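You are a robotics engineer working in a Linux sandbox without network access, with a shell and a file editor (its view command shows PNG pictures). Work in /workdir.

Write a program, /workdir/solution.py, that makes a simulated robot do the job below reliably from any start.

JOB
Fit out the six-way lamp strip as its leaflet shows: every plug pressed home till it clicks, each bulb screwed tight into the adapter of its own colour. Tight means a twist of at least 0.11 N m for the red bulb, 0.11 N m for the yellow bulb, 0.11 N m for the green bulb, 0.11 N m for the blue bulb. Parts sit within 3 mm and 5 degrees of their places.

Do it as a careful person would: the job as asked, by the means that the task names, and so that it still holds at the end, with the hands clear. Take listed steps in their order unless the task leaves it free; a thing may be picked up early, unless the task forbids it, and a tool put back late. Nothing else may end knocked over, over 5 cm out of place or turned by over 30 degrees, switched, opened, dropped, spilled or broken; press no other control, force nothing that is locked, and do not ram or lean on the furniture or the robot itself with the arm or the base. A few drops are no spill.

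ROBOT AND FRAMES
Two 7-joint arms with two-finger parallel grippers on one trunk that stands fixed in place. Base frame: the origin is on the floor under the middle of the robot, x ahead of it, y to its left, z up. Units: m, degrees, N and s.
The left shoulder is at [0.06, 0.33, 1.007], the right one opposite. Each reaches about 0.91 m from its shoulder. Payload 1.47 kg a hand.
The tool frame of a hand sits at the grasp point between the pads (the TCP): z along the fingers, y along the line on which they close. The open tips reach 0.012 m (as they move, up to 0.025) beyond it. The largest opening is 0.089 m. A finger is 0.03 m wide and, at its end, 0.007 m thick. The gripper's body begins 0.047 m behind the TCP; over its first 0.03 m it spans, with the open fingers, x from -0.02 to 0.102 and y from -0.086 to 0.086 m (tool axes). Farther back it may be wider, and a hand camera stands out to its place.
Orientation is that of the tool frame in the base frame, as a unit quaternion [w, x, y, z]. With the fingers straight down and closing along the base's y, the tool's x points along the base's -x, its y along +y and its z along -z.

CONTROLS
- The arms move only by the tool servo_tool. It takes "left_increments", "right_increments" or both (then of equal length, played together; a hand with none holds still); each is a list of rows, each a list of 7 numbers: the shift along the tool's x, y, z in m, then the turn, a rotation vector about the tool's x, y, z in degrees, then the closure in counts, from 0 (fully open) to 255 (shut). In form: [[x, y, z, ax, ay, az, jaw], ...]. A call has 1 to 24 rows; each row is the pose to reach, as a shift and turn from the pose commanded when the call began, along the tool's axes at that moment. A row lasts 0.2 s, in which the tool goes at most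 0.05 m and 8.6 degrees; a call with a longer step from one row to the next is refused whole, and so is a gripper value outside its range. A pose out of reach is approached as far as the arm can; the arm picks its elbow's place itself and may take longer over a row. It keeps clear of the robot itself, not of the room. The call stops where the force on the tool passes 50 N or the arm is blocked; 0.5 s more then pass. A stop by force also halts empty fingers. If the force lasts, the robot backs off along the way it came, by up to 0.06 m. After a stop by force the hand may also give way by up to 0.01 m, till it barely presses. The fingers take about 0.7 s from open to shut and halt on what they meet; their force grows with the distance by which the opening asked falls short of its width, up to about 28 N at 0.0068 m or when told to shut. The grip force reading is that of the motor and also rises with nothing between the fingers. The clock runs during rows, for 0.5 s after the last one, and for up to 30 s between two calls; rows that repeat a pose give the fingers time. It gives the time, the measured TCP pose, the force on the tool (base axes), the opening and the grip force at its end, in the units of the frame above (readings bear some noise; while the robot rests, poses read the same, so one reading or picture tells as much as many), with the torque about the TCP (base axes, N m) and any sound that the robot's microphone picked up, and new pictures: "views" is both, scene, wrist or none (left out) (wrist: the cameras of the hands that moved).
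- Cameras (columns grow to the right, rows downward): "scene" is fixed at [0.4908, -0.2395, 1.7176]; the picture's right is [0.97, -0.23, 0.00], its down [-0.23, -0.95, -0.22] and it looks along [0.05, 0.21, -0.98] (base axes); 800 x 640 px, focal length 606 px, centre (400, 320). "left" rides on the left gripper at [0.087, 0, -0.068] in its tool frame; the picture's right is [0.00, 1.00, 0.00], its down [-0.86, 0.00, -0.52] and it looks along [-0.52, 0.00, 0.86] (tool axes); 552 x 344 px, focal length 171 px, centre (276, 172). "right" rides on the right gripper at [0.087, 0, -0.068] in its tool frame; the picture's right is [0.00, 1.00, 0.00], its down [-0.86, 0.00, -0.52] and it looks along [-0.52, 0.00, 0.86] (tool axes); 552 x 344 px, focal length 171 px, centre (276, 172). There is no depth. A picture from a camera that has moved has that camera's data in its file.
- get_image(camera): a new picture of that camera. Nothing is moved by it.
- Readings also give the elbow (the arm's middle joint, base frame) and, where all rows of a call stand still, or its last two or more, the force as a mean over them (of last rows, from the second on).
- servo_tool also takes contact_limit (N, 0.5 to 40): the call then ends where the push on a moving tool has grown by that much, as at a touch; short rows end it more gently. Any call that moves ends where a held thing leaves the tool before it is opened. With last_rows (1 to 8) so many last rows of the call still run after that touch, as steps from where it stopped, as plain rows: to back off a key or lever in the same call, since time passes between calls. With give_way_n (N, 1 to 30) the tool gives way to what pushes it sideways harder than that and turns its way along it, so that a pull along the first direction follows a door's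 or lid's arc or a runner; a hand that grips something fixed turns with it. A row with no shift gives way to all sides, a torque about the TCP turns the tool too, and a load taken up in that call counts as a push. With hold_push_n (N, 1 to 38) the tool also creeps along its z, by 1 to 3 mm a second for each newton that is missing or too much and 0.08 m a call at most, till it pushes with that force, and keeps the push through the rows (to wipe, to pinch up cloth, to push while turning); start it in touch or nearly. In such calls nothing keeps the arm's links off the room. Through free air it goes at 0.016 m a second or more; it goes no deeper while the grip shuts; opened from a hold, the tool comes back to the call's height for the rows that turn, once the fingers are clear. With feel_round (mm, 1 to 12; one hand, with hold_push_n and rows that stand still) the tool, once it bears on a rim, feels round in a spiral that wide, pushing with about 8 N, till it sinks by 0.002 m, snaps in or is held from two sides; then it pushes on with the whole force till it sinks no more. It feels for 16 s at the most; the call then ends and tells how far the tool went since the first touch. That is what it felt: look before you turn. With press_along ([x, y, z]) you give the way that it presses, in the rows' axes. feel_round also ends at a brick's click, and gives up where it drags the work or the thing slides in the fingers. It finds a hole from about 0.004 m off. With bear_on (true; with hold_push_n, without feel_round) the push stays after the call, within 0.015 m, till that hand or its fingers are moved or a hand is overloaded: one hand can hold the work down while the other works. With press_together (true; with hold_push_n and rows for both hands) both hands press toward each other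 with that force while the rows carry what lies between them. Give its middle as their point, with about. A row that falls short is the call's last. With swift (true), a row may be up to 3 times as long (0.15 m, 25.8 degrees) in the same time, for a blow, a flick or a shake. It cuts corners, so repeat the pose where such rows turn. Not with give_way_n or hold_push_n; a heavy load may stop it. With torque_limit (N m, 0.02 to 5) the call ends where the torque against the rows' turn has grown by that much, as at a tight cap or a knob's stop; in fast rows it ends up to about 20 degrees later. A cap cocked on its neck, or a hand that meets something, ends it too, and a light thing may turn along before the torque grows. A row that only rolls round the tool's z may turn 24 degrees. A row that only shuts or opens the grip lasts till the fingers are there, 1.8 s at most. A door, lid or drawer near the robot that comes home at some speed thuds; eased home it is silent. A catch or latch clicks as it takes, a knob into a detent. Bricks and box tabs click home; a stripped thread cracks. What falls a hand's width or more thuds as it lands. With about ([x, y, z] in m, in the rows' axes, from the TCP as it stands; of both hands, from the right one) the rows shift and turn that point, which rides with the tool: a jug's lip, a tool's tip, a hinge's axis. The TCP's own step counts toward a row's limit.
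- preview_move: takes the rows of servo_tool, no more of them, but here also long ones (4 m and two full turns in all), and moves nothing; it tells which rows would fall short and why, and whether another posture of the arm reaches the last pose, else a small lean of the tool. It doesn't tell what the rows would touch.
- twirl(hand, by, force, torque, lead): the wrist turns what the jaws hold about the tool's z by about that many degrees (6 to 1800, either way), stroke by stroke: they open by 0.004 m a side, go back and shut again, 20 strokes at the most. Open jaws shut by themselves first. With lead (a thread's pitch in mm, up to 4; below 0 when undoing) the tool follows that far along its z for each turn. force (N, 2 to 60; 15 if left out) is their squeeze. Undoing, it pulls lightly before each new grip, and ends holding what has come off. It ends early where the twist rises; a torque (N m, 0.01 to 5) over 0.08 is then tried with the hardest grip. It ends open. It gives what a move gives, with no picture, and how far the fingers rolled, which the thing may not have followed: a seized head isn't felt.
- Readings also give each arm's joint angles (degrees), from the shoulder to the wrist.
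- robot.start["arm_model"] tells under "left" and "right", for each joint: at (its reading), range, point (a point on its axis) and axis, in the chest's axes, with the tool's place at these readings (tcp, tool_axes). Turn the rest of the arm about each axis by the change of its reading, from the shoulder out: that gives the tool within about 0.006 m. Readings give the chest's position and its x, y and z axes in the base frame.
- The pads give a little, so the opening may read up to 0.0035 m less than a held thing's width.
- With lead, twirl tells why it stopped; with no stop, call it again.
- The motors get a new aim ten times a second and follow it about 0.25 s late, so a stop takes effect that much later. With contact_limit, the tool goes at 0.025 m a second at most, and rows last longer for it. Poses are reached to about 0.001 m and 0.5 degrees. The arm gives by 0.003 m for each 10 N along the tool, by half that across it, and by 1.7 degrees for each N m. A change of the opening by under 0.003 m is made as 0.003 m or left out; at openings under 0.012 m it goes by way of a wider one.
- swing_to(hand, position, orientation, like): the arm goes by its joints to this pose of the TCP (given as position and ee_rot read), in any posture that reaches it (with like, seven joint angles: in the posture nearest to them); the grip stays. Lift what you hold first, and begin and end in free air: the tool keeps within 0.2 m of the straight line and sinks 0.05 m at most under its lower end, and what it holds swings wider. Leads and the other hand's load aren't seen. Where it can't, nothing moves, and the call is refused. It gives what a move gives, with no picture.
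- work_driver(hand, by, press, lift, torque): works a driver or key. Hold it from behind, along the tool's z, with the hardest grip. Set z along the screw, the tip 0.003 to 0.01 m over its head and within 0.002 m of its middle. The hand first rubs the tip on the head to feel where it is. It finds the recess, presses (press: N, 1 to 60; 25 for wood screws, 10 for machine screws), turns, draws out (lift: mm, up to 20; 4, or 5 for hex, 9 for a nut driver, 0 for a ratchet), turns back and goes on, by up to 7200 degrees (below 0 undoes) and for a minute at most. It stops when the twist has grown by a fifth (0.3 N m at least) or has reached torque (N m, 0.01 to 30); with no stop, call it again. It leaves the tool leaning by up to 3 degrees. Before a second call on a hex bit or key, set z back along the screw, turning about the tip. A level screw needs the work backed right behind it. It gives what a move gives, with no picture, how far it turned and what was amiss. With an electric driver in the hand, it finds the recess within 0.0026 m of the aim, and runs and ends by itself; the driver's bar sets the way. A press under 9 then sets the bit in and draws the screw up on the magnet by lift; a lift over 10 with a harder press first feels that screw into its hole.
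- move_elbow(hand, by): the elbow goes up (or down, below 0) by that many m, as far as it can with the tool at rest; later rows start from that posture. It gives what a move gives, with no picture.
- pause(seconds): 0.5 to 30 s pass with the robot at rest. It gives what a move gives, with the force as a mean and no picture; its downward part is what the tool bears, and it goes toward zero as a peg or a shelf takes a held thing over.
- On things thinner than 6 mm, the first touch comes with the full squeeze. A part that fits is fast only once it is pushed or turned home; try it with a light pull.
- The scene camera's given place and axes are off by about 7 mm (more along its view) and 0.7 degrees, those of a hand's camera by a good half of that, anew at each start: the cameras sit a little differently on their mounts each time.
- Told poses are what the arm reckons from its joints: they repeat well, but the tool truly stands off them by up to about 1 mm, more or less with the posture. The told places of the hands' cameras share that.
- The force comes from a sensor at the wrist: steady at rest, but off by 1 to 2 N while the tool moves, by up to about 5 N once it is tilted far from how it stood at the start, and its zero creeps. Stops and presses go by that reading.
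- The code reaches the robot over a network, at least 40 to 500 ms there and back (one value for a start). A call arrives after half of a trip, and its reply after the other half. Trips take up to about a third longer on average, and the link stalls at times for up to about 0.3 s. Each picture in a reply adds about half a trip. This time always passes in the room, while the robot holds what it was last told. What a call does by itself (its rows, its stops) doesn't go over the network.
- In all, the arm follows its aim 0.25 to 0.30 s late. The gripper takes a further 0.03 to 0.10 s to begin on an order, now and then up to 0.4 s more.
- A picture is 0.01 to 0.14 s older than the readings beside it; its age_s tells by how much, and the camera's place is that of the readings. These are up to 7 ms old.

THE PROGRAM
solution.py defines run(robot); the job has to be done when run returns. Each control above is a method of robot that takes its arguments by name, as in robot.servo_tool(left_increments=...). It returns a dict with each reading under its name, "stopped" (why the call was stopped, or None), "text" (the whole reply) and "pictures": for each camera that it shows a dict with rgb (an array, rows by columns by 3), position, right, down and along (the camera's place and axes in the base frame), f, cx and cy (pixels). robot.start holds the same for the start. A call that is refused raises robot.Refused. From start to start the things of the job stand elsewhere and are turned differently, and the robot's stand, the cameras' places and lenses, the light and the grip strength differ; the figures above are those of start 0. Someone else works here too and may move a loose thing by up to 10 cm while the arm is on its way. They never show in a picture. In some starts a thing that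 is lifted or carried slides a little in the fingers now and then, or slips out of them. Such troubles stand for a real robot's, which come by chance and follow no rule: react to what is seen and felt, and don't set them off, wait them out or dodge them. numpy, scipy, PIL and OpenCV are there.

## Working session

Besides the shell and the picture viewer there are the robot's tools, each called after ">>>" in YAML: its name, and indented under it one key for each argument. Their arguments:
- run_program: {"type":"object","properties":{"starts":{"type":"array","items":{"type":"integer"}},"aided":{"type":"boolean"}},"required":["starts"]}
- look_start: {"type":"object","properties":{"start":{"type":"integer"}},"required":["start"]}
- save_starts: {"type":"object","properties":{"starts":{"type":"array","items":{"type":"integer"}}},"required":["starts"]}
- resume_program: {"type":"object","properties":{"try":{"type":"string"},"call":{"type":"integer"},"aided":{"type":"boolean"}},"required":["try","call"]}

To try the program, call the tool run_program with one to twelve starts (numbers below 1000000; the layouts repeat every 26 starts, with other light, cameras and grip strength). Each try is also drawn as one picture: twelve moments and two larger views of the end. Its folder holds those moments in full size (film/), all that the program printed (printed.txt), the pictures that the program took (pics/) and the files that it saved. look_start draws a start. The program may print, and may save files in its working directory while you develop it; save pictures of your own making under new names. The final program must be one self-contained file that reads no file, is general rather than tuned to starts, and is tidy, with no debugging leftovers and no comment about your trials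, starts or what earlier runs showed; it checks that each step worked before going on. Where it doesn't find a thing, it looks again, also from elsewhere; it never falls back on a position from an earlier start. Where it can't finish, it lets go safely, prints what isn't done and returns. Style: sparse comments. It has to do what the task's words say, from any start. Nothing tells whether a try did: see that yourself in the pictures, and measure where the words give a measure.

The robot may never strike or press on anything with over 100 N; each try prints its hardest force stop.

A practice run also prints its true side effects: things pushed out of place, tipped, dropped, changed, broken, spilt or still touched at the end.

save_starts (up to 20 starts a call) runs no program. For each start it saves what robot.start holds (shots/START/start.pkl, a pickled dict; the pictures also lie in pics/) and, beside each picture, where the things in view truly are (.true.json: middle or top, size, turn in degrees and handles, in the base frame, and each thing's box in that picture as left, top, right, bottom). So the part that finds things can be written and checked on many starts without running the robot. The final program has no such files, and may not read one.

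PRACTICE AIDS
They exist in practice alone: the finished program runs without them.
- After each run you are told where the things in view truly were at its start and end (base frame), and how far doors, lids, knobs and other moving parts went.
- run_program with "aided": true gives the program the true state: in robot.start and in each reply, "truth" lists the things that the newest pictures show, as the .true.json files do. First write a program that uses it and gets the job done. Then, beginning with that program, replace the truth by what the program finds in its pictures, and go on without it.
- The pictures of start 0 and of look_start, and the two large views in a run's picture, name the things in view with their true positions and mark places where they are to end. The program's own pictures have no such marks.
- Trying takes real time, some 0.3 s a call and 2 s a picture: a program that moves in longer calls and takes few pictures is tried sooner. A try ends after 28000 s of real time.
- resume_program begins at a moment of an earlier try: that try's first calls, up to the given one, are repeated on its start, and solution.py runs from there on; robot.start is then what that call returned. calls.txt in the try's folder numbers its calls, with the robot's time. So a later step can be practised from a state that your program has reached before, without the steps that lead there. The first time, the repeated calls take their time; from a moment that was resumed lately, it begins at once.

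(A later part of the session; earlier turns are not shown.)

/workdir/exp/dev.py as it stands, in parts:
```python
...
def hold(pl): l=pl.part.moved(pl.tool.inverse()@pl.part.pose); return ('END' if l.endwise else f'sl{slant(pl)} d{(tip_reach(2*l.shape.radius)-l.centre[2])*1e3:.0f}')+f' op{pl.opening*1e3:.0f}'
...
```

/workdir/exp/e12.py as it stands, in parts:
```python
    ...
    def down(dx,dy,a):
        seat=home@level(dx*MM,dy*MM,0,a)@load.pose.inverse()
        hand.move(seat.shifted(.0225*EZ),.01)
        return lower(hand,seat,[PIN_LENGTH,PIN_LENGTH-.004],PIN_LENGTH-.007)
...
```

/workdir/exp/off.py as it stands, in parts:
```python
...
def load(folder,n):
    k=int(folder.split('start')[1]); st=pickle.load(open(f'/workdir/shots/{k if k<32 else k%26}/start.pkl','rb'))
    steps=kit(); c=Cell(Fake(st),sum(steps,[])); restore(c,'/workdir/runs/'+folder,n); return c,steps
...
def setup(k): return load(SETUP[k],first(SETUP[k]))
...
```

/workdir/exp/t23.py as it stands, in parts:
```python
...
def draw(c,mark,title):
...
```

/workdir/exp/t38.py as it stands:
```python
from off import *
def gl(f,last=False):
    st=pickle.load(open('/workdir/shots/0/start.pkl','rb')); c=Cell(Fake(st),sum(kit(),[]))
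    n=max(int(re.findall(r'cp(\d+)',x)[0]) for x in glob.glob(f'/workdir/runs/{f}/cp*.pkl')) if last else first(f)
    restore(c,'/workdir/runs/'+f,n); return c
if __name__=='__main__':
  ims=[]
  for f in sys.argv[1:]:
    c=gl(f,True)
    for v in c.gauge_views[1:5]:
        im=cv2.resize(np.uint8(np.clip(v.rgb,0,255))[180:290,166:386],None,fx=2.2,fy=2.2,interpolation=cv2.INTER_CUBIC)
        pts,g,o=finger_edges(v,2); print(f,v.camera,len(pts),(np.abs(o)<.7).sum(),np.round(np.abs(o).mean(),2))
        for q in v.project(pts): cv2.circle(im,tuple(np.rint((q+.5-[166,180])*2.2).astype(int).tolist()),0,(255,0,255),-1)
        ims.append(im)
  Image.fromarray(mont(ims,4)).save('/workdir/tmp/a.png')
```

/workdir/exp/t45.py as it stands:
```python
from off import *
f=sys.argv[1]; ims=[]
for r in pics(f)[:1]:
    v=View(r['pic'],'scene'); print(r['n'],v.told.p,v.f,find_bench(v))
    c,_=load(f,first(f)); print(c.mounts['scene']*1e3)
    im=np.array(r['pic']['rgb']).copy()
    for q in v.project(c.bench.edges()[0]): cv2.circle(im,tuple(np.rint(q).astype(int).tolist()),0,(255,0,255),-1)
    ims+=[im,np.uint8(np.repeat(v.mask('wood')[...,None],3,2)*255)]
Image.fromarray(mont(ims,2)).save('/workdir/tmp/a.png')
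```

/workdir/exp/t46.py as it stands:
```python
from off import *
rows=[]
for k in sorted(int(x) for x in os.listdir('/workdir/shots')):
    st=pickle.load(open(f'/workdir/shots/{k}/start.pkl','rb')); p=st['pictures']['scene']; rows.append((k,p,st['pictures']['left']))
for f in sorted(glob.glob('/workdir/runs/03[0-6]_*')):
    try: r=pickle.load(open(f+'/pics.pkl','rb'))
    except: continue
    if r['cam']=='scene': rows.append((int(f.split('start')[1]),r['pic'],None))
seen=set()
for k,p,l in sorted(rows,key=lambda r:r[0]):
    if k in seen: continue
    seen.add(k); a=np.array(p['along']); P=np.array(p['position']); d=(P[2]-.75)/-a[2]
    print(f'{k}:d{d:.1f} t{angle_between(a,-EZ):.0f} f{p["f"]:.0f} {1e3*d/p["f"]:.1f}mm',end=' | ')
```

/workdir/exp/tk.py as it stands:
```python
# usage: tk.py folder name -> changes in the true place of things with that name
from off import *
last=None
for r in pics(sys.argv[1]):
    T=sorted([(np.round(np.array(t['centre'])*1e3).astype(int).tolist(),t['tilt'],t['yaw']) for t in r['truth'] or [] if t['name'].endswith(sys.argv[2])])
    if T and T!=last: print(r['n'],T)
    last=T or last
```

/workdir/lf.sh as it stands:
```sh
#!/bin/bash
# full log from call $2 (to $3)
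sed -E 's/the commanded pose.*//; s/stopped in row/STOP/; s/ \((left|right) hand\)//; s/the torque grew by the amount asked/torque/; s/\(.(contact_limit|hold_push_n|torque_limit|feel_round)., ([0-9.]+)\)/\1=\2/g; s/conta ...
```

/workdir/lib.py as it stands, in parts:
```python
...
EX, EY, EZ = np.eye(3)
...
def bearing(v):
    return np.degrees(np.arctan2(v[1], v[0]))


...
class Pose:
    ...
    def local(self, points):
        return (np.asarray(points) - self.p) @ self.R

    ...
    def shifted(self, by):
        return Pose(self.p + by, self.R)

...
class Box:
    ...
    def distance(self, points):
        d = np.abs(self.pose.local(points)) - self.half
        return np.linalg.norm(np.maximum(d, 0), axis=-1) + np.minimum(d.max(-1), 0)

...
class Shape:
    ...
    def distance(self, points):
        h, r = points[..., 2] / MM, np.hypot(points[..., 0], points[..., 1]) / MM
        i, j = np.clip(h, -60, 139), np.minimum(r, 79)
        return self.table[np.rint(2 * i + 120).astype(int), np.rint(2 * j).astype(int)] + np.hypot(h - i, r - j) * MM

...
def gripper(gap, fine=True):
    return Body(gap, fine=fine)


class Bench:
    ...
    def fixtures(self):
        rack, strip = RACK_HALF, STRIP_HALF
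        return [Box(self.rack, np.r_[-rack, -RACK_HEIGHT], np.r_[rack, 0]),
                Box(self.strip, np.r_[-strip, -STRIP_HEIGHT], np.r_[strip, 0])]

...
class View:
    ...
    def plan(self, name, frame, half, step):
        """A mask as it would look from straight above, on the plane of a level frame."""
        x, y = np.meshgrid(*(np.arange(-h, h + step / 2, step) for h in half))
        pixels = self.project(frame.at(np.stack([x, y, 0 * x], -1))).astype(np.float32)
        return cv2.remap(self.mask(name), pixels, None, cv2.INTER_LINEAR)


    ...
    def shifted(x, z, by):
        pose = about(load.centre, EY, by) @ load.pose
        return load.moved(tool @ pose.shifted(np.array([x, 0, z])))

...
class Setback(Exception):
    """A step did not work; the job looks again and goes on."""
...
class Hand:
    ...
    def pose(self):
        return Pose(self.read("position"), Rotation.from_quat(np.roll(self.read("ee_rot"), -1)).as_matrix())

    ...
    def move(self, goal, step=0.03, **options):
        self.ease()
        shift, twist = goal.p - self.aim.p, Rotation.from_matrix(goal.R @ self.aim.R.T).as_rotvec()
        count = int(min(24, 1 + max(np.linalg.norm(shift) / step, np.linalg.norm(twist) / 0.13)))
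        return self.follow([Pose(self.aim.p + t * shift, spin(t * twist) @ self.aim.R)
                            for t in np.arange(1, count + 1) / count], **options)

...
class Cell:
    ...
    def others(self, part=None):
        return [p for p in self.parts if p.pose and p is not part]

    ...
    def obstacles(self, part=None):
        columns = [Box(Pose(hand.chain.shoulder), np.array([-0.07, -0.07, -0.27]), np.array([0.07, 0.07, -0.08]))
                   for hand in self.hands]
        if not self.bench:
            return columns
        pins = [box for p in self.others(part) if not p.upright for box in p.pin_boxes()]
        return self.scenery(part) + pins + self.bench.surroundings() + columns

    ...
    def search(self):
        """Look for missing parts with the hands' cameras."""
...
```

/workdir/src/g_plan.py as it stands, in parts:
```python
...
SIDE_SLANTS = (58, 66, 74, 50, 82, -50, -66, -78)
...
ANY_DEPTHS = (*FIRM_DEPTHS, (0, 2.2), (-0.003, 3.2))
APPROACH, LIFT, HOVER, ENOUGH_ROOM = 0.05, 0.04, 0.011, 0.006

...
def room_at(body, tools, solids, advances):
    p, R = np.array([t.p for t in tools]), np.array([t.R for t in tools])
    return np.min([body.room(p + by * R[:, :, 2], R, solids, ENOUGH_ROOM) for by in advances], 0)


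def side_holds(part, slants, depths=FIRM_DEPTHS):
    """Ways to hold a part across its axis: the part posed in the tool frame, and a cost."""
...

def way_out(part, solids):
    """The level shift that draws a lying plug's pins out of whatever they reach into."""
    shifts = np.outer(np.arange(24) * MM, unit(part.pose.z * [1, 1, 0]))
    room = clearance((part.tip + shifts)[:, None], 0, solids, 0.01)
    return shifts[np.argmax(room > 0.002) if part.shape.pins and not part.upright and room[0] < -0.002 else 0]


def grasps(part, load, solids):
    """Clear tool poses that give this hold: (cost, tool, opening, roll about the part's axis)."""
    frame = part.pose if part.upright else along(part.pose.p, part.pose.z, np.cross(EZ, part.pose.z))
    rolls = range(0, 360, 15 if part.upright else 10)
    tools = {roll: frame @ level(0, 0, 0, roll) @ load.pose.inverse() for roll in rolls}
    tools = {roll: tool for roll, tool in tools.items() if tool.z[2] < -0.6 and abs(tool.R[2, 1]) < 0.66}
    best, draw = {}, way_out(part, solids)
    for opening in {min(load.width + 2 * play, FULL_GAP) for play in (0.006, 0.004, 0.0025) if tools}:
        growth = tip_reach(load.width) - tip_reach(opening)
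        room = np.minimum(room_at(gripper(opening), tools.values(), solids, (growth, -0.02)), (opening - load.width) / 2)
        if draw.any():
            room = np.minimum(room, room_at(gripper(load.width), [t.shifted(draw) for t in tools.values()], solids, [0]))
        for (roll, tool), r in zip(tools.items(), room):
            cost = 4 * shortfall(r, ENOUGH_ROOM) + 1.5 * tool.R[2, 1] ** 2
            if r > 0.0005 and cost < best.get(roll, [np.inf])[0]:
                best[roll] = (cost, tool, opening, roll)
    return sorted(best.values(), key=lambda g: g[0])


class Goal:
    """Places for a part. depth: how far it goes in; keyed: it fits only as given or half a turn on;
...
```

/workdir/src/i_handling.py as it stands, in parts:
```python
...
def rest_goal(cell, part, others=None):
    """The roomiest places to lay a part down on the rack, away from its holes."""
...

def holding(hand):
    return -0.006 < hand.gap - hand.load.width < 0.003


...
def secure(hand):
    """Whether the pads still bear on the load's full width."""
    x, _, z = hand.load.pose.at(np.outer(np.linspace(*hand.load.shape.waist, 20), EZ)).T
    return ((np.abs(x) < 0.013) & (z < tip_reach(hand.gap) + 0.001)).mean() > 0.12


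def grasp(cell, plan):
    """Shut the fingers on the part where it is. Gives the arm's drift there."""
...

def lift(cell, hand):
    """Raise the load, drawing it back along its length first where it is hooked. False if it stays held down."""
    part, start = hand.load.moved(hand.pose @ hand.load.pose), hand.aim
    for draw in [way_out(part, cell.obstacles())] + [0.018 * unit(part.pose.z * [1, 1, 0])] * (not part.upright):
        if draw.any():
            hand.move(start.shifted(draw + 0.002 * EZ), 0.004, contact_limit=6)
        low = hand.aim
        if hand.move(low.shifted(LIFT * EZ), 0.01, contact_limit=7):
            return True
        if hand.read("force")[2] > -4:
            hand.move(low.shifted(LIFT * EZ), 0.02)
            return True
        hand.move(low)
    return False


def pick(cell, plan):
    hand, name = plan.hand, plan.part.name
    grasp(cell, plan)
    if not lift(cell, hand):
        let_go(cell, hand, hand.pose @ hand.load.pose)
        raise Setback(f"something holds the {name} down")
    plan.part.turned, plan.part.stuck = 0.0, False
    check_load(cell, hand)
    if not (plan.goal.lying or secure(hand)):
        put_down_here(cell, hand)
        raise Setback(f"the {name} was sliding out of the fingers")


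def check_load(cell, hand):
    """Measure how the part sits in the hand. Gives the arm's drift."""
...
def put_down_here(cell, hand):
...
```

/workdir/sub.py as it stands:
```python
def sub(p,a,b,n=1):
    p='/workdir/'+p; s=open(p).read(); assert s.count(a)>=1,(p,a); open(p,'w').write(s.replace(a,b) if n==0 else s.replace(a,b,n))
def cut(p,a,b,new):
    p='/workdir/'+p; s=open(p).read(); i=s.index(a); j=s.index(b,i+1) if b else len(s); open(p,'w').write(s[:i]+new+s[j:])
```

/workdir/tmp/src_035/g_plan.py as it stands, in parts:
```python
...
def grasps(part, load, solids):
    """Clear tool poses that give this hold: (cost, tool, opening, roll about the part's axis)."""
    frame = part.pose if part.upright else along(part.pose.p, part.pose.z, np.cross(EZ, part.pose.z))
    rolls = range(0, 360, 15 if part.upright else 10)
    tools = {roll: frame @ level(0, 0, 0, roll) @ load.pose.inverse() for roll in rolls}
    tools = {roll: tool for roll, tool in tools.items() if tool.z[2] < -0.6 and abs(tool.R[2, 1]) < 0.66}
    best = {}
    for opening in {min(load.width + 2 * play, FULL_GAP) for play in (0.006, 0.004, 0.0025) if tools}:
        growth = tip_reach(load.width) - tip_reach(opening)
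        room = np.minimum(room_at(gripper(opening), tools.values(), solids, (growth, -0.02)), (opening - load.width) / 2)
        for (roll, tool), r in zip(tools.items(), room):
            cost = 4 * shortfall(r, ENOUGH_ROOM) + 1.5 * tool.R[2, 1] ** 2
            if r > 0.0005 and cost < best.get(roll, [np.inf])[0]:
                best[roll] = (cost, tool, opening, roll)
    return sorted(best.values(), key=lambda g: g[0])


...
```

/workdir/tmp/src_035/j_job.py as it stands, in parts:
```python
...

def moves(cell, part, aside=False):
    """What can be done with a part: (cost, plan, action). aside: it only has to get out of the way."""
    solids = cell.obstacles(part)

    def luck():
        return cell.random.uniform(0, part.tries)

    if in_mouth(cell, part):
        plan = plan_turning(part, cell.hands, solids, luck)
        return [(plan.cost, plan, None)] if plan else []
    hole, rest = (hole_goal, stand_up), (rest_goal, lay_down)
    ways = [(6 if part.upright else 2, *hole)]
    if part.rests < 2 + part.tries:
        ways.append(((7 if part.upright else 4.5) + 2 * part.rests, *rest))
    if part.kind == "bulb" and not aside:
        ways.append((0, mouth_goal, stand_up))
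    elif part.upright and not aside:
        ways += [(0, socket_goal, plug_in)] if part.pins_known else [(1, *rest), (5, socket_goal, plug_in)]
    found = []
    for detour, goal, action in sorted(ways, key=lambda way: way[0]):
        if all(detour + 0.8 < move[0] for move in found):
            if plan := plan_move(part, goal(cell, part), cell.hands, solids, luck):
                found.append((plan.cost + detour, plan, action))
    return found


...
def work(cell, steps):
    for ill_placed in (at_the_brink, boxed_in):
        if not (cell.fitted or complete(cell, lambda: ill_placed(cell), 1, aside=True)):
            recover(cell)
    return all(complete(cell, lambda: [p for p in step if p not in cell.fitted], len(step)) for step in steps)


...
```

```bash
cd /workdir && r=$(ls runs | grep start97 | tail -1 | cut -c1-3); for k in 19 45 71 97; do n=$(grep "NOTE mode" runs/${r}_start$k/log.txt | cut -d' ' -f1); echo "## $k"; grep "NOTE pick" runs/${r}_start$k/log.txt;  W=200 ./lf.sh ${r}_start$k $n 40 | sed -E 's/ T \[/ T[/' ; done
```

```text
## 19
15 48 NOTE pick yellow adapter left cost 3.39 sl-90 d7 op46 ->14
20 56.5 l servo 1 [575.8 63.6 770.5] g 40.5 F [-0.5,0.0,-0.3] T[0.0,-0.07,0.01] 
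20 56 NOTE mode 0 [12.2 -0.5 30.6]
21 60.5 l servo 16 [576.1 63.3 778.4] g 40.8 F [0.1,-0.6,-0.5] T[0.08,0.01,0.01] 
22 64.3 l servo 16 [576.2 63.8 786.5] g 40.5 F [-1.1,-0.4,-1.0] T[-0.01,0.03,0.02] 
23 68.1 l servo 16 [576.1 63.8 794. ] g 40.5 F [-0.5,-0.4,-0.5] T[0.07,-0.02,0.01] 
24 71.9 l servo 16 [578.3 66.8 803. ] g 40.5 F [0.1,2.8,-0.2] T[0.17,-0.25,0.12] 
25 75.2 l servo 16 [576.1 61.7 806.8] g 40.5 F [-1.1,-1.9,0.1] T[0.2,-0.09,0.05] stops so far: 1,the hardest at 50 N STOP 14: the force on the tool passed its limit at 50 N (the readings are from aft
26 79.0 l servo 16 [577.9 69.8 817.4] g 40.5 F [-0.1,-0.5,-0.5] T[0.08,-0.01,0.0] stops so far: 1,the hardest at 50 N
27 79 look 176 drift [-1. -0.4 -0.2]
27 79 load [-19.7 0.1 16.2] [-56.7 -0.1 -8.1] yellow adapter [581. 67.2 798.3] tilt 83 ERR [-1. -1.8 -2.7] tilt 87 yaw 42.0 pins 101/76
## 45
15 48 NOTE pick yellow adapter left cost 2.46 sl-90 d7 op46 ->14
20 57.3 l servo 1 [576.6 64.1 770.6] g 40.8 F [0.3,-0.3,-0.3] T[0.03,0.04,0.01] 
20 57 NOTE mode 1 [12.1 -1.4 30. ]
21 59.7 l servo 8 [576.2 64.4 778.2] g 40.4 F [0.8,0.0,-0.4] T[0.02,0.12,-0.01] 
22 62.0 l servo 8 [575. 62.3 786.4] g 40.4 F [-1.8,-2.6,-1.3] T[-0.03,0.08,-0.01] 
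23 64.3 l servo 8 [575.2 62.6 793.4] g 40.4 F [-1.9,-2.2,-2.0] T[-0.06,0.12,-0.01] 
24 66.5 l servo 8 [573.7 61.3 802.8] g 40.4 F [-1.0,-1.0,-2.5] T[0.53,-0.32,0.17] 
25 68.9 l servo 8 [580.7 69.5 808.9] g 40.4 F [-4.2,-0.5,5.9] T[-0.52,1.13,-0.2] stops so far: 1,the hardest at 50 N STOP 8: the force on the tool passed its limit at 50 N (the readings are from afte
26 71.2 l servo 8 [574.3 62.4 817.2] g 40.4 F [0.2,-0.1,-0.8] T[0.0,0.04,0.0] stops so far: 1,the hardest at 50 N
27 71 look 164 drift [-1.6 0.3 -0.9]
27 71 load [-16.6 0.1 16.8] [-56.7 0. -8.2] yellow adapter [579.1 62.4 797.2] tilt 83 ERR [-0.9 -0.6 -2.8] tilt 87 yaw 49.0 pins 109/72
## 71
15 42 NOTE pick yellow adapter right cost 2.19 sl-90 d7 op49 ->14
20 51.1 r servo 1 [576. 63.2 771.2] g 40.4 F [-0.3,-0.6,0.4] T[0.11,-0.04,0.04] 
20 51 NOTE mode 2 [12.3 -1.4 30.2]
21 52.8 r servo 4 [576.2 63.7 779.4] g 40.4 F [-0.1,-0.6,-0.3] T[0.1,-0.01,0.02] 
22 54.3 r servo 4 [575.2 62.3 786.8] g 40.4 F [-2.1,-2.3,0.3] T[0.03,0.06,0.0] 
23 55.8 r servo 4 [575.6 62.3 793.7] g 40.4 F [-2.8,-2.4,-1.2] T[-0.02,0.08,0.0] 
24 57.3 r servo 4 [577.1 65.2 804.4] g 40.4 F [1.6,4.0,-5.0] T[0.63,-0.32,0.17] 
25 59.6 r servo 4 [576.6 63.6 812.1] g 40.4 F [0.4,-0.9,2.8] T[0.12,-0.12,-0.02] 
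26 61.1 r servo 4 [575.6 63.8 818.8] g 40.4 F [-0.1,-0.8,-0.7] T[0.11,-0.02,0.02] 
27 61 look 169 drift [ 0.4 0.4 -0.5]
27 61 load [-12.8 -0. 16.2] [-56. 0.1 -12.1] yellow adapter [584.7 66.1 798.3] tilt 80 ERR [ 0.7 -0.9 -2.7] tilt 84 yaw 55.0 pins 98/71
## 97
15 49 NOTE pick yellow adapter left cost 2.31 sl-90 d10 op46 ->14
20 58.9 l servo 1 [567.4 55.7 766.6] g 40.8 F [0.1,-0.3,-0.1] T[0.04,0.01,0.02] 
20 59 NOTE mode 3 [ 8.2 -0.8 42.3]
21 62.9 l servo 16 [567.7 56. 774.6] g 40.4 F [0.4,-0.5,-0.7] T[0.08,0.07,0.01] 
22 66.9 l servo 16 [567.3 56.2 782.1] g 40.4 F [0.9,-0.2,-0.3] T[0.04,0.16,0.0] 
23 70.8 l servo 16 [567.6 55.9 790.9] g 40.4 F [0.4,-0.2,-0.9] T[0.03,0.07,0.01] 
24 74.8 l servo 16 [567.3 55.4 798.2] g 40.4 F [-0.6,-1.0,-0.6] T[0.04,0.11,0.02] 
25 77.3 l servo 16 [571.2 60.5 802.9] g 40.4 F [3.3,1.9,-1.1] T[0.75,-0.22,0.23] stops so far: 1,the hardest at 50 N STOP 9: the force on the tool passed its limit at 50 N (the readings are from afte
26 81.3 l servo 16 [566. 56. 813.2] g 40.4 F [0.4,-0.2,-0.5] T[0.03,0.09,0.0] stops so far: 1,the hardest at 50 N
27 81 look 169 drift [ 0.3 -0.7 -0.2]
27 81 load [-2.6 0.1 16.6] [-55.7 -0. -13.3] yellow adapter [582.5 65.7 792.9] tilt 79 ERR [ 0.5 -0.3 -3.1] tilt 83 yaw 40.0 pins 95/71
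```

```bash
cd /workdir && export PYTHONPATH=$PYTHONPATH:exp OMP_NUM_THREADS=1 && grep -n "left the tool" runs/03[0-6]_*/log.txt | grep -v start71 | sed -E 's/runs.//; s/log.txt:[0-9]+://; s/  +/ /g' | cut -c1-150; n=$(grep "left the tool" runs/036_start79/log.txt | head -1 | awk '{print $1}'); W=200 ./lf.sh 036_start79 $((n-8)) $((n+3)); python3 exp/tk.py 036_start79 "yellow bulb adapter" | head -20
```

```text
036_start79/ 191 370.3 l swing 0 [ 352.7 -219.4 864. ] g 0.0 F [0.8, -0.1, 0.8] T [0.05, 0.13, -0.08] [ 50 23 10 119 -20 8 -4] stopped (left hand): th
183 356.7 l servo 1 [ 366.6 -144.9 810. ] g 48.8 F [0.3,-0.1,0.7] T [-0.03,-0.02,-0.02] 
184 359.7 l swing 0 [ 285.9 -205.4 815.3] g 48.8 F [0.4,-0.3,0.7] T [0.02,0.05,0.0] [ 53 44 20 80 -14 73 -34]
185 360.9 l swing 0 [ 272.2 -215.1 815.8] g 48.8 F [0.1,-0.5,0.6] T [0.05,0.01,-0.01] [ 58 44 18 79 -19 73 -15]
186 361 look 44 drift [-0.2 -0.4 -0.6]
186 361 review yellow adapter [ 276.1 -170.9 749.9] tilt 89 ERR [-0.9 0.1 -0.1] tilt 90 yaw 85.0 pins 166/83
187 364.1 l servo 12 cl=6 [ 273.5 -203. 768. ] g 48.8 F [0.2,-0.5,0.8] T [0.05,0.02,0.01] 
188 365.6 l servo 1 [ 273.4 -203. 768.2] g 40.9 F [0.4,-0.5,0.6] T [0.05,0.04,0.02] 
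189 367.8 l servo 5 cl=7 [ 273.8 -202.5 807.6] g 40.9 F [0.0,-0.4,0.0] T [0.04,-0.01,0.0] 
190 368 look 42 drift [-0.3 -0.4 -0.6]
190 368 load [-7.3 -0.1 20.1] [ 55. -0. -16.2] yellow adapter [ 275.4 -170.1 789.2] tilt 89 ERR [-0.6 0.9 -0.8] tilt 90 yaw 6.0 pins 165/83
191 370.3 l swing 0 [ 352.7 -219.4 864. ] g 0.0 F [0.8,-0.1,0.8] T [0.05,0.13,-0.08] [ 50 23 10 119 -20 8 -4] stopped: the held thing left the tool; 
191 370 SETBACK the arm was held up
191 370 == checkpoint
192 372.8 l swing 0 [288.8 329. 991.3] g 0.0 F [0.1,-0.4,0.6] T [0.04,-0.02,-0.01] [ 2 -39 4 145 -4 86 -29] heard: thud,thud,thud
193 375.5 l swing 0 [ 72.5 659.5 1097.1] g 0.0 F [0.1,-0.6,0.6] T [0.08,0.02,-0.01] [-58 -31 -21 122 -11 87 -48]
194 376 found yellow adapter MISSING
194 376 found green adapter [ 482.3 -454.7 748.4] tilt 90 ERR [ 0.3 0.3 -2.6] tilt 90 yaw -173.0 pins 6/0
194 376 found blue adapter [ 327.4 -569.8 749.3] tilt 90 ERR [-0.6 -0.8 -0.7] tilt 90 yaw -167.0 pins 104/0
194 376 found red bulb [ 290.7 -388.6 746.8] tilt 78 ERR [-1.3 -1.6 -2.2] tilt 78 yaw 129.0 pins -5/0
194 376 found yellow bulb [ 490.8 -340. 746.7] tilt 78 ERR [-0.2 -1. -2.3] tilt 78 yaw 51.0 pins 5/0
194 376 found green bulb [ 344.7 -419.3 766.5] tilt 0 ERR [ 0.7 -2.3 -5.5] tilt 0 yaw 28.0 pins 0/0
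194 376 found blue bulb [ 425.5 -577.2 746.6] tilt 78 ERR [ 0.5 -1.2 -2.4] tilt 78 yaw -52.0 pins -141/0
194 376 2.5s
6 [([277, -171, 750], 90, 85.0)]
190 [([276, -171, 790], 90, 6.0)]
194 [([140, -822, 21], 90, -16.0)]
```

```bash
cd /workdir && cat > exp/t47.py <<'EOF'
import glob,re,numpy as np,collections
C=collections.Counter(); n=0
for f in sorted(glob.glob('/workdir/runs/03[0-6]_*/log.txt')):
    if 'start71' in f: continue
    prev=None; hold=None
    for l in open(f):
        m=re.search(r'NOTE pick (.*?) (left|right) cost \S+ (END|sl(\S+) d(\S+))',l)
        if m: hold=m.group(1),m.group(3); prev=None; k=0; C[m.group(5)]+=1; d=m.group(5)
        m=re.match(r'(\d+) \d+  load \[(.*?)\] \[(.*?)\]',l)
        if m:
            c=np.array(m.group(2).split(),float); a=np.array(m.group(3).split(),float); k+=1
            if prev is not None:
                ang=np.degrees(np.arccos(min(1,a@prev[1]/np.linalg.norm(a)/np.linalg.norm(prev[1]))))
                if np.linalg.norm(c-prev[0])>3 or ang>8: print(f[14:26],m.group(1),hold,'carry',np.round(c-prev[0],1),round(ang))
            elif d and abs((23.8 if 'adapter' in hold[0] else 23.2)-float(d)-c[2])>3.5: print(f[14:26],m.group(1),hold,'lift',c)
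            prev=c,a
print(C)
EOF
python3 exp/t47.py
```

```text
030_start31/ 259 ('green adapter', 'sl-12 d11') lift [ 1.5 -0.1 17.7]
030_start48/ 158 ('blue adapter', 'sl0 d11') lift [-4.7  0.1 17.2]
031_start33/ 313 ('blue adapter', 'sl24 d-1') carry [-3.2  0.   3.9] 1
031_start40/ 265 ('blue adapter', 'sl12 d11') lift [-2.9  0.  18.5]
031_start70/ 312 ('red bulb', 'sl0 d11') lift [1.3 0.  8.1]
034_start52/ 268 ('blue adapter', 'sl12 d10') carry [-3.6  0.1  3.8] 1
034_start52/ 350 ('yellow bulb', 'sl-82 d11') carry [-2.3  0.1  2. ] 0
034_start54/ 36 ('night light', 'sl0 d6') lift [ 1.2 -0.1 24.5]
034_start54/ 39 ('night light', 'sl0 d6') carry [-0.1  0.3  5.8] 0
034_start54/ 139 ('blue adapter', 'sl12 d11') lift [-3.1  0.  16.5]
034_start54/ 352 ('red bulb', 'sl-82 d10') carry [-0.3 -0.1 -0.2] 20
034_start58/ 117 ('blue adapter', 'sl-24 d11') lift [ 2.9 -0.  18.1]
034_start58/ 453 ('green bulb', 'sl-74 d7') carry [3.3 0.  2. ] 9
034_start60/ 498 ('yellow bulb', 'sl12 d10') carry [-0.2  0.1 -0.2] 64
034_start60/ 549 ('yellow bulb', 'sl0 d7') carry [ 0.5 -0.  -0.8] 72
034_start62/ 127 ('blue adapter', 'sl66 d11') carry [-2.6 -0.   1.8] 0
034_start62/ 236 ('red adapter', 'sl0 d11') carry [ 0.4 -0.   4.9] 2
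034_start72/ 167 ('blue adapter', 'sl24 d-1') carry [-2.4 -0.   4.2] 2
035_start56/ 25 ('green bulb', 'sl82 d6') carry [-1.8  0.1  3.1] 16
035_start65/ 144 ('yellow adapter', 'sl74 d10') lift [ 1.8 -0.1 10.2]
035_start65/ 373 ('blue adapter', 'sl24 d-1') carry [-3.  -0.   3.4] 1
035_start67/ 424 ('yellow bulb', 'sl-66 d3') carry [ 2.8 -0.2  1.2] 1
035_start67/ 482 ('green bulb', 'sl-74 d6') carry [ 3.5  0.1 -0.8] 0
035_start75/ 32 ('red bulb', 'sl58 d3') carry [-2.6  0.   3.2] 0
035_start75/ 201 ('red adapter', 'sl66 d7') carry [-3.8  0.  -0.4] 3
035_start75/ 263 ('blue adapter', 'sl-50 d7') carry [-3.6  0.1  2.3] 0
035_start75/ 274 ('blue adapter', 'sl0 d10') lift [-2.3 -0.  17.9]
035_start77/ 25 ('green bulb', 'sl82 d7') carry [-2.6  0.   6. ] 25
035_start77/ 28 ('green bulb', 'sl82 d7') carry [ 2.1 -0.1 -4. ] 0
035_start77/ 161 ('green adapter', 'sl-50 d1') lift [ 3.8  0.1 26.4]
035_start77/ 165 ('green adapter', 'sl-50 d1') carry [ 0.6  0.1 -3.4] 0
036_start69/ 42 ('night light', 'sl58 d11') lift [ 3.8 -0.  18.6]
036_start77/ 123 ('green adapter', 'sl-50 d1') carry [ 0.5 -0.1 -3.8] 0
036_start79/ 251 ('blue adapter', 'sl0 d10') carry [0.4 0.  5.3] 2
Counter({'11': 174, '10': 168, '6': 85, None: 80, '7': 35, '3': 32, '5': 22, '4': 9, '0': 7, '-1': 6, '9': 5, '2': 5, '-0': 4, '-3': 3, '1': 3, '8': 1, '-5': 1, '-6': 1})
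```

```bash
cd /workdir && python3 - <<'EOF'
from sub import *
cut('src/g_plan.py','def way_out(','def grasps(','')
sub('src/g_plan.py',"    best, draw = {}, way_out(part, solids)\n","    best = {}\n")
sub('src/g_plan.py',"""        if draw.any():
            room = np.minimum(room, room_at(gripper(load.width), [t.shifted(draw) for t in tools.values()], solids, [0]))
""","")
cut('src/i_handling.py','def lift(','def pick(','''def lift(hand):
    """Raise the load gently. False if it stays held down."""
    low = hand.aim
    return any(hand.move(low.shifted(LIFT * EZ), 0.002, contact_limit=7) for _ in range(3)) or not hand.move(low)


''')
EOF
cat sub.py; grep -n "def pick" -B8 -A14 src/i_handling.py
```

```text
def sub(p,a,b,n=1):
    p='/workdir/'+p; s=open(p).read(); assert s.count(a)>=1,(p,a); open(p,'w').write(s.replace(a,b) if n==0 else s.replace(a,b,n))
def cut(p,a,b,new):
    p='/workdir/'+p; s=open(p).read(); i=s.index(a); j=s.index(b,i+1) if b else len(s); open(p,'w').write(s[:i]+new+s[j:])
83-
84-
85-def lift(hand):
86-    """Raise the load gently. False if it stays held down."""
87-    low = hand.aim
88-    return any(hand.move(low.shifted(LIFT * EZ), 0.002, contact_limit=7) for _ in range(3)) or not hand.move(low)
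89-
90-
91:def pick(cell, plan):
92-    hand, name = plan.hand, plan.part.name
93-    grasp(cell, plan)
94-    if not lift(cell, hand):
95-        let_go(cell, hand, hand.pose @ hand.load.pose)
96-        raise Setback(f"something holds the {name} down")
97-    plan.part.turned, plan.part.stuck = 0.0, False
98-    check_load(cell, hand)
99-    if not (plan.goal.lying or secure(hand)):
100-        put_down_here(cell, hand)
101-        raise Setback(f"the {name} was sliding out of the fingers")
102-
103-
104-def check_load(cell, hand):
105-    """Measure how the part sits in the hand. Gives the arm's drift."""
```

```bash
cd /workdir && python3 - <<'EOF'
from sub import *
cut('src/i_handling.py','def lift(','def check_load(','''def pick(cell, plan):
    hand, name = plan.hand, plan.part.name
    grasp(cell, plan)
    lifted = hand.aim.shifted(LIFT * EZ)
    if not any(hand.move(lifted, 0.002, contact_limit=7) for _ in range(4)):
        put_down_here(cell, hand)
        raise Setback(f"something holds the {name} down")
    plan.part.turned, plan.part.stuck = 0.0, False
    check_load(cell, hand)
    if not (plan.goal.lying or secure(hand)):
        put_down_here(cell, hand)
        raise Setback(f"the {name} was sliding out of the fingers")


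''')
sub('src/g_plan.py','APPROACH, LIFT, HOVER, ENOUGH_ROOM = 0.05, 0.04,','APPROACH, LIFT, HOVER, ENOUGH_ROOM = 0.05, 0.046,')
sub('src/i_handling.py','''def holding(hand):''','''def freeing_goal(cell, part):
    """As rest_goal, held squarely, so that the part comes up level even if its pins drag."""
    return Goal(rest_goal(cell, part).sites, side_holds(part, (90, -90)), 0.014)


def holding(hand):''')
sub('src/j_job.py','''    if part.kind == "bulb" and not aside:''','''    if part in snagged(cell):
        ways.append((-4, freeing_goal, lay_down))
    if part.kind == "bulb" and not aside:''')
sub('src/j_job.py','''def moves(cell''','''def snagged(cell):
    """The lying plugs whose pins reach into the rack or the strip."""
    return [p for p in cell.others() if p.shape.pins and not p.upright
            and min(box.distance(p.tip) for box in cell.bench.fixtures()) < -0.004]


def moves(cell''')
sub('src/j_job.py','(at_the_brink, boxed_in):','(at_the_brink, snagged, boxed_in):')
EOF
python3 build.py exp/dev.py; export PYTHONPATH=$PYTHONPATH:exp OMP_NUM_THREADS=1
cat > exp/t48.py <<'EOF'
from off import *
for k in range(26):
    c,steps=setup(k)
    print(k,[(p.name,round(min(b.distance(p.tip) for b in c.bench.fixtures())*1e3,1)) for p in c.others() if p.shape.pins and not p.upright and min(b.distance(p.tip) for b in c.bench.fixtures())<0.003],end='; ')
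c,steps=load('036_start79',178 if os.path.exists('/workdir/runs/036_start79/cp178.pkl') else max(int(re.findall(r'cp(\d+)',f)[0]) for f in glob.glob('/workdir/runs/036_start79/cp*.pkl') if int(re.findall(r'cp(\d+)',f)[0])<187))
p=[p for p in c.parts if p.name=='yellow adapter'][0]
print(c.bench.rack.local(p.centre)*1e3, c.bench.rack.R.T@p.pose.z, c.bench.rack.p, bearing(c.bench.rack.R[:,0]))
for load_,cost in side_holds(p,SIDE_SLANTS):
    g=grasps(p,load_,c.obstacles(p))
    if g: print(np.round(load_.pose.z,2),np.round(load_.centre*1e3),round(cost,2),round(g[0][0],2))
print([(round(m[0],1),m[2].__name__,hold(m[1]),m[1].hand.name) for m in moves(c,p)])
EOF
python3 exp/t48.py
```

```text
0 [('red adapter', np.float64(1.1))]; 1 []; 2 [('night light', np.float64(0.9)), ('green adapter', np.float64(-0.1))]; 3 []; 4 []; 5 [('green adapter', np.float64(0.8))]; 6 []; 7 [('red adapter', np.float64(1.8))]; 8 [('night light', np.float64(-1.1))]; 9 [('night light', np.float64(1.8)), ('yellow adapter', np.float64(-6.9))]; 10 [('yellow adapter', np.float64(0.4))]; 11 [('yellow adapter', np.float64(1.9))]; 12 []; 13 []; 14 []; 15 []; 16 []; 17 [('night light', np.float64(2.6))]; 18 []; 19 [('yellow adapter', np.float64(-13.2))]; 20 []; 21 []; 22 []; 23 []; 24 []; 25 []; [-138.6 -109.8   -2.8] [ 1.  -0.1  0. ] [ 0.4 -0.3  0.8] -89.8976861909703
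[ 0.8  0.  -0.5] [ 0.  0. 13.] 0.0 1.36
[ 0.8  0.  -0.5] [ 0.  0. 17.] 0.4 0.96
[ 0.8  0.  -0.5] [ 0.  0. 21.] 1.6 0.05
[ 0.8  0.  -0.5] [-7.  0. 18.] 0.25 1.02
[ 0.8  0.  -0.5] [-7.  0. 22.] 0.65 0.62
[ 0.8  0.  -0.5] [-7.  0. 25.] 1.85 0.05
[ 0.9  0.  -0.4] [ 0.  0. 13.] 0.06 1.36
[ 0.9  0.  -0.4] [ 0.  0. 17.] 0.46 0.38
[ 0.9  0.  -0.4] [ 0.  0. 21.] 1.66 0.05
[ 0.9  0.  -0.4] [-7.  0. 17.] 0.31 1.04
[ 0.9  0.  -0.4] [-7.  0. 21.] 0.71 0.36
[ 0.9  0.  -0.4] [-7.  0. 24.] 1.91 0.05
[ 1.   0.  -0.3] [ 0.  0. 13.] 0.13 1.36
[ 1.   0.  -0.3] [ 0.  0. 17.] 0.53 0.05
[ 1.   0.  -0.3] [ 0.  0. 21.] 1.73 0.05
[ 1.   0.  -0.3] [-8.  0. 15.] 0.38 1.25
[ 1.   0.  -0.3] [-8.  0. 19.] 0.78 0.05
[ 1.   0.  -0.3] [-8.  0. 23.] 1.98 0.05
[ 0.8  0.  -0.6] [ 0.  0. 17.] 0.46 1.51
[ 0.8  0.  -0.6] [ 0.  0. 21.] 1.66 0.67
[ 0.8  0.  -0.6] [-6.  0. 22.] 0.71 1.45
[ 0.8  0.  -0.6] [-6.  0. 26.] 1.91 0.44
[ 1.   0.  -0.1] [ 0.  0. 13.] 0.19 0.49
[ 1.   0.  -0.1] [ 0.  0. 17.] 0.59 0.05
[ 1.   0.  -0.1] [ 0.  0. 21.] 1.79 0.05
[ 1.   0.  -0.1] [-8.  0. 14.] 0.44 0.47
[ 1.   0.  -0.1] [-8.  0. 18.] 0.84 0.05
[ 1.   0.  -0.1] [-8.  0. 22.] 2.04 0.04
[-0.8  0.  -0.6] [ 0.  0. 13.] 0.06 1.36
[-0.8  0.  -0.6] [ 0.  0. 17.] 0.46 1.04
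[-0.8  0.  -0.6] [ 0.  0. 21.] 1.66 0.4
[-0.8  0.  -0.6] [ 6.  0. 18.] 0.31 0.98
[-0.8  0.  -0.6] [ 6.  0. 22.] 0.71 0.62
[-0.8  0.  -0.6] [ 6.  0. 26.] 1.91 0.37
[-0.9  0.  -0.4] [ 0.  0. 13.] 0.06 1.36
[-0.9  0.  -0.4] [ 0.  0. 17.] 0.46 0.38
[-0.9  0.  -0.4] [ 0.  0. 21.] 1.66 0.05
[-0.9  0.  -0.4] [ 7.  0. 17.] 0.31 1.04
[-0.9  0.  -0.4] [ 7.  0. 21.] 0.71 0.36
[-0.9  0.  -0.4] [ 7.  0. 24.] 1.91 0.05
[-1.   0.  -0.2] [ 0.  0. 13.] 0.16 0.8
[-1.   0.  -0.2] [ 0.  0. 17.] 0.56 0.05
[-1.   0.  -0.2] [ 0.  0. 21.] 1.76 0.05
[-1.   0.  -0.2] [ 8.  0. 15.] 0.41 0.76
[-1.   0.  -0.2] [ 8.  0. 19.] 0.81 0.05
[-1.   0.  -0.2] [ 8.  0. 22.] 2.01 0.05
[(np.float64(4.8), 'stand_up', 'sl74 d4 op49', 'left')]
```

>>> save_starts:
  starts: [139,140,141,142,143,144,145,146,147,148,149,150,151,152,153,154,155,156,157,158]

```text
shots/139: start.pkl, pics/000_scene.true.json, pics/000_right.true.json, pics/000_left.true.json
shots/140: start.pkl, pics/000_scene.true.json, pics/000_right.true.json, pics/000_left.true.json
shots/141: start.pkl, pics/000_scene.true.json, pics/000_right.true.json, pics/000_left.true.json
shots/142: start.pkl, pics/000_scene.true.json, pics/000_right.true.json, pics/000_left.true.json
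shots/143: start.pkl, pics/000_scene.true.json, pics/000_right.true.json, pics/000_left.true.json
shots/144: start.pkl, pics/000_scene.true.json, pics/000_right.true.json, pics/000_left.true.json
shots/145: start.pkl, pics/000_scene.true.json, pics/000_right.true.json, pics/000_left.true.json
shots/146: start.pkl, pics/000_scene.true.json, pics/000_right.true.json, pics/000_left.true.json
shots/147: start.pkl, pics/000_scene.true.json, pics/000_right.true.json, pics/000_left.true.json
shots/148: start.pkl, pics/000_scene.true.json, pics/000_right.true.json, pics/000_left.true.json
shots/149: start.pkl, pics/000_scene.true.json, pics/000_right.true.json, pics/000_left.true.json
shots/150: start.pkl, pics/000_scene.true.json, pics/000_right.true.json, pics/000_left.true.json
shots/151: start.pkl, pics/000_scene.true.json, pics/000_right.true.json, pics/000_left.true.json
shots/152: start.pkl, pics/000_scene.true.json, pics/000_right.true.json, pics/000_left.true.json
shots/153: start.pkl, pics/000_scene.true.json, pics/000_right.true.json, pics/000_left.true.json
shots/154: start.pkl, pics/000_scene.true.json, pics/000_right.true.json, pics/000_left.true.json
shots/155: start.pkl, pics/000_scene.true.json, pics/000_right.true.json, pics/000_left.true.json
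shots/156: start.pkl, pics/000_scene.true.json, pics/000_right.true.json, pics/000_left.true.json
shots/157: start.pkl, pics/000_scene.true.json, pics/000_right.true.json, pics/000_left.true.json
shots/158: start.pkl, pics/000_scene.true.json, pics/000_right.true.json, pics/000_left.true.json
```

>>> save_starts:
  starts: [159,160,161,162,163,164,165,166,167,168,169,170,171,172,173,174,175,176,177,178]

```text
shots/159: start.pkl, pics/000_scene.true.json, pics/000_right.true.json, pics/000_left.true.json
shots/160: start.pkl, pics/000_scene.true.json, pics/000_right.true.json, pics/000_left.true.json
shots/161: start.pkl, pics/000_scene.true.json, pics/000_right.true.json, pics/000_left.true.json
shots/162: start.pkl, pics/000_scene.true.json, pics/000_right.true.json, pics/000_left.true.json
shots/163: start.pkl, pics/000_scene.true.json, pics/000_right.true.json, pics/000_left.true.json
shots/164: start.pkl, pics/000_scene.true.json, pics/000_right.true.json, pics/000_left.true.json
shots/165: start.pkl, pics/000_scene.true.json, pics/000_right.true.json, pics/000_left.true.json
shots/166: start.pkl, pics/000_scene.true.json, pics/000_right.true.json, pics/000_left.true.json
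shots/167: start.pkl, pics/000_scene.true.json, pics/000_right.true.json, pics/000_left.true.json
shots/168: start.pkl, pics/000_scene.true.json, pics/000_right.true.json, pics/000_left.true.json
shots/169: start.pkl, pics/000_scene.true.json, pics/000_right.true.json, pics/000_left.true.json
shots/170: start.pkl, pics/000_scene.true.json, pics/000_right.true.json, pics/000_left.true.json
shots/171: start.pkl, pics/000_scene.true.json, pics/000_right.true.json, pics/000_left.true.json
shots/172: start.pkl, pics/000_scene.true.json, pics/000_right.true.json, pics/000_left.true.json
shots/173: start.pkl, pics/000_scene.true.json, pics/000_right.true.json, pics/000_left.true.json
shots/174: start.pkl, pics/000_scene.true.json, pics/000_right.true.json, pics/000_left.true.json
shots/175: start.pkl, pics/000_scene.true.json, pics/000_right.true.json, pics/000_left.true.json
shots/176: start.pkl, pics/000_scene.true.json, pics/000_right.true.json, pics/000_left.true.json
shots/177: start.pkl, pics/000_scene.true.json, pics/000_right.true.json, pics/000_left.true.json
shots/178: start.pkl, pics/000_scene.true.json, pics/000_right.true.json, pics/000_left.true.json
```

```bash
cd /workdir && export PYTHONPATH=$PYTHONPATH:exp OMP_NUM_THREADS=1; python3 exp/t46.py | tr '|' '\n' | awk '{t=substr($2,2)+0; m=$4+0; if (t>=30 || m>=1.9) printf "%s |", $0; n++} END {print "\nall", n}'; python3 exp/t45.py 036_start81
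```

```text
 19:d1.0 t38 f724 1.4mm  | 80:d1.0 t39 f791 1.3mm  | 81:d2.3 t52 f879 2.6mm  | 115:d1.0 t47 f796 1.3mm  | 139:d1.0 t7 f522 1.9mm  | 146:d1.0 t11 f504 2.0mm  |
all 142
6 [ 0.9 -1.8  2.2] 879.2 None
[ 0.3 -0.1 -4.5  4.   4.9 -6.7]
```

View /workdir/tmp/a.png

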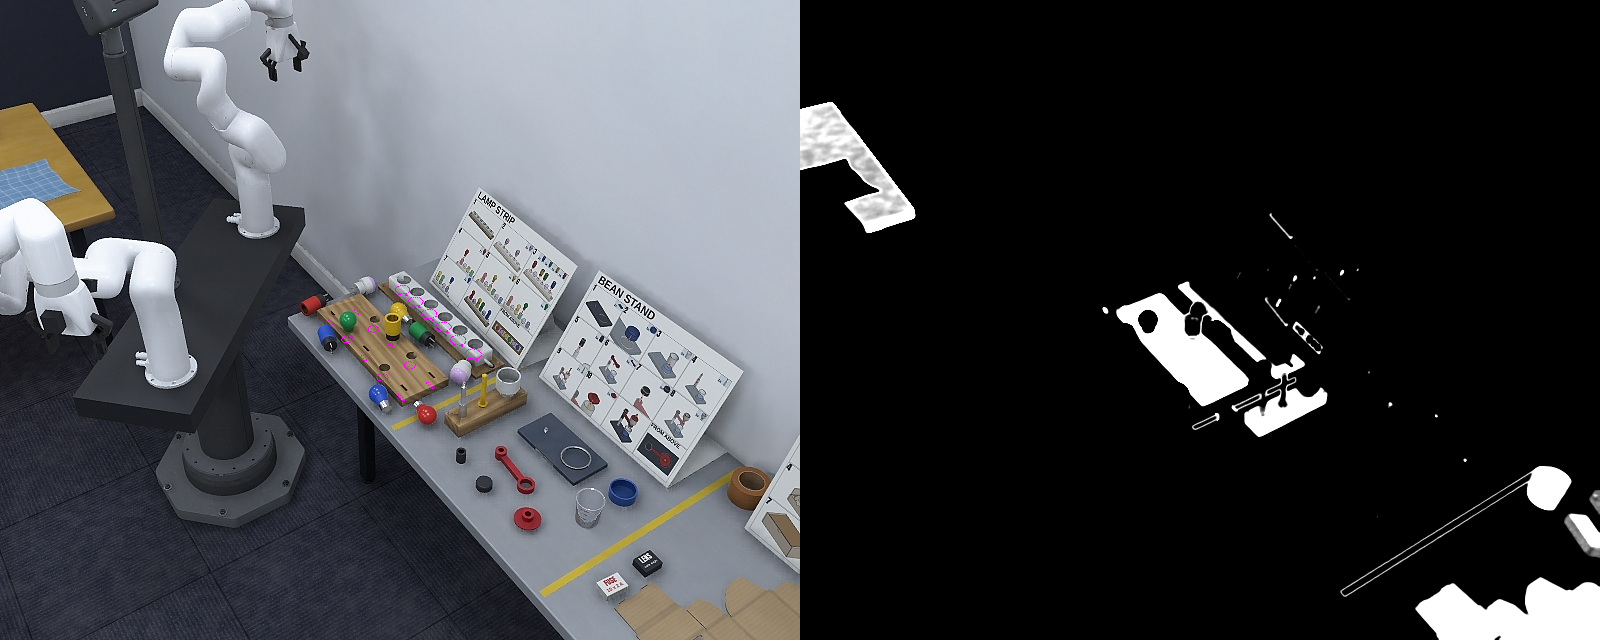

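```bash
cd /workdir && for f in runs/03[4-6]_*/log.txt; do grep -m1 " gauge " $f | sed -E 's/.*\[([0-9, ]+)\] [0-9.]+s/\1/' | cut -d, -f1 | tr '\n' ' '; done; echo; cat exp/t39.py | head -30
```

```text
313 294 317 322 309 322 313 318 317 309 315 332 304 312 315 294 294 315 308 319 314 294 294 319 312 304 285 55 
from t38 import *
import sys
fs=sorted(os.path.basename(f) for p in sys.argv[1:] for f in glob.glob('/workdir/runs/'+p))
for f in fs:
    try: c=gl(f,True)
    except Exception as e: continue
    G=c.gauge_views
    if G[0].camera!='scene': continue
    G[0].place(np.zeros(6)); b0=find_bench(G[0]); out=f+' '
    for views in (G[1:3],G[3:5]):
        if not views: continue
        cam=views[0].camera; t=time.time(); m=seek_fingers(views); t=time.time()-t
        for v in views: v.place(m)
        b=shift_bench(views,b0)
        b,ms=fit_bench(views,b,{cam:m},reaches=(9,7,5,3,2,1.5))
        out+=f'| {cam[0]} {m[:3]*1e3} -> {ms[cam][:3]*1e3} d{(ms[cam]-c.mounts[cam])[:3]*1e3} z {b.rack.p[2]*1e3:.1f} fm {np.max([v.finger_matches for v in views],0).min():.2f} '
    print(out.replace('  ',' '),flush=True)
```

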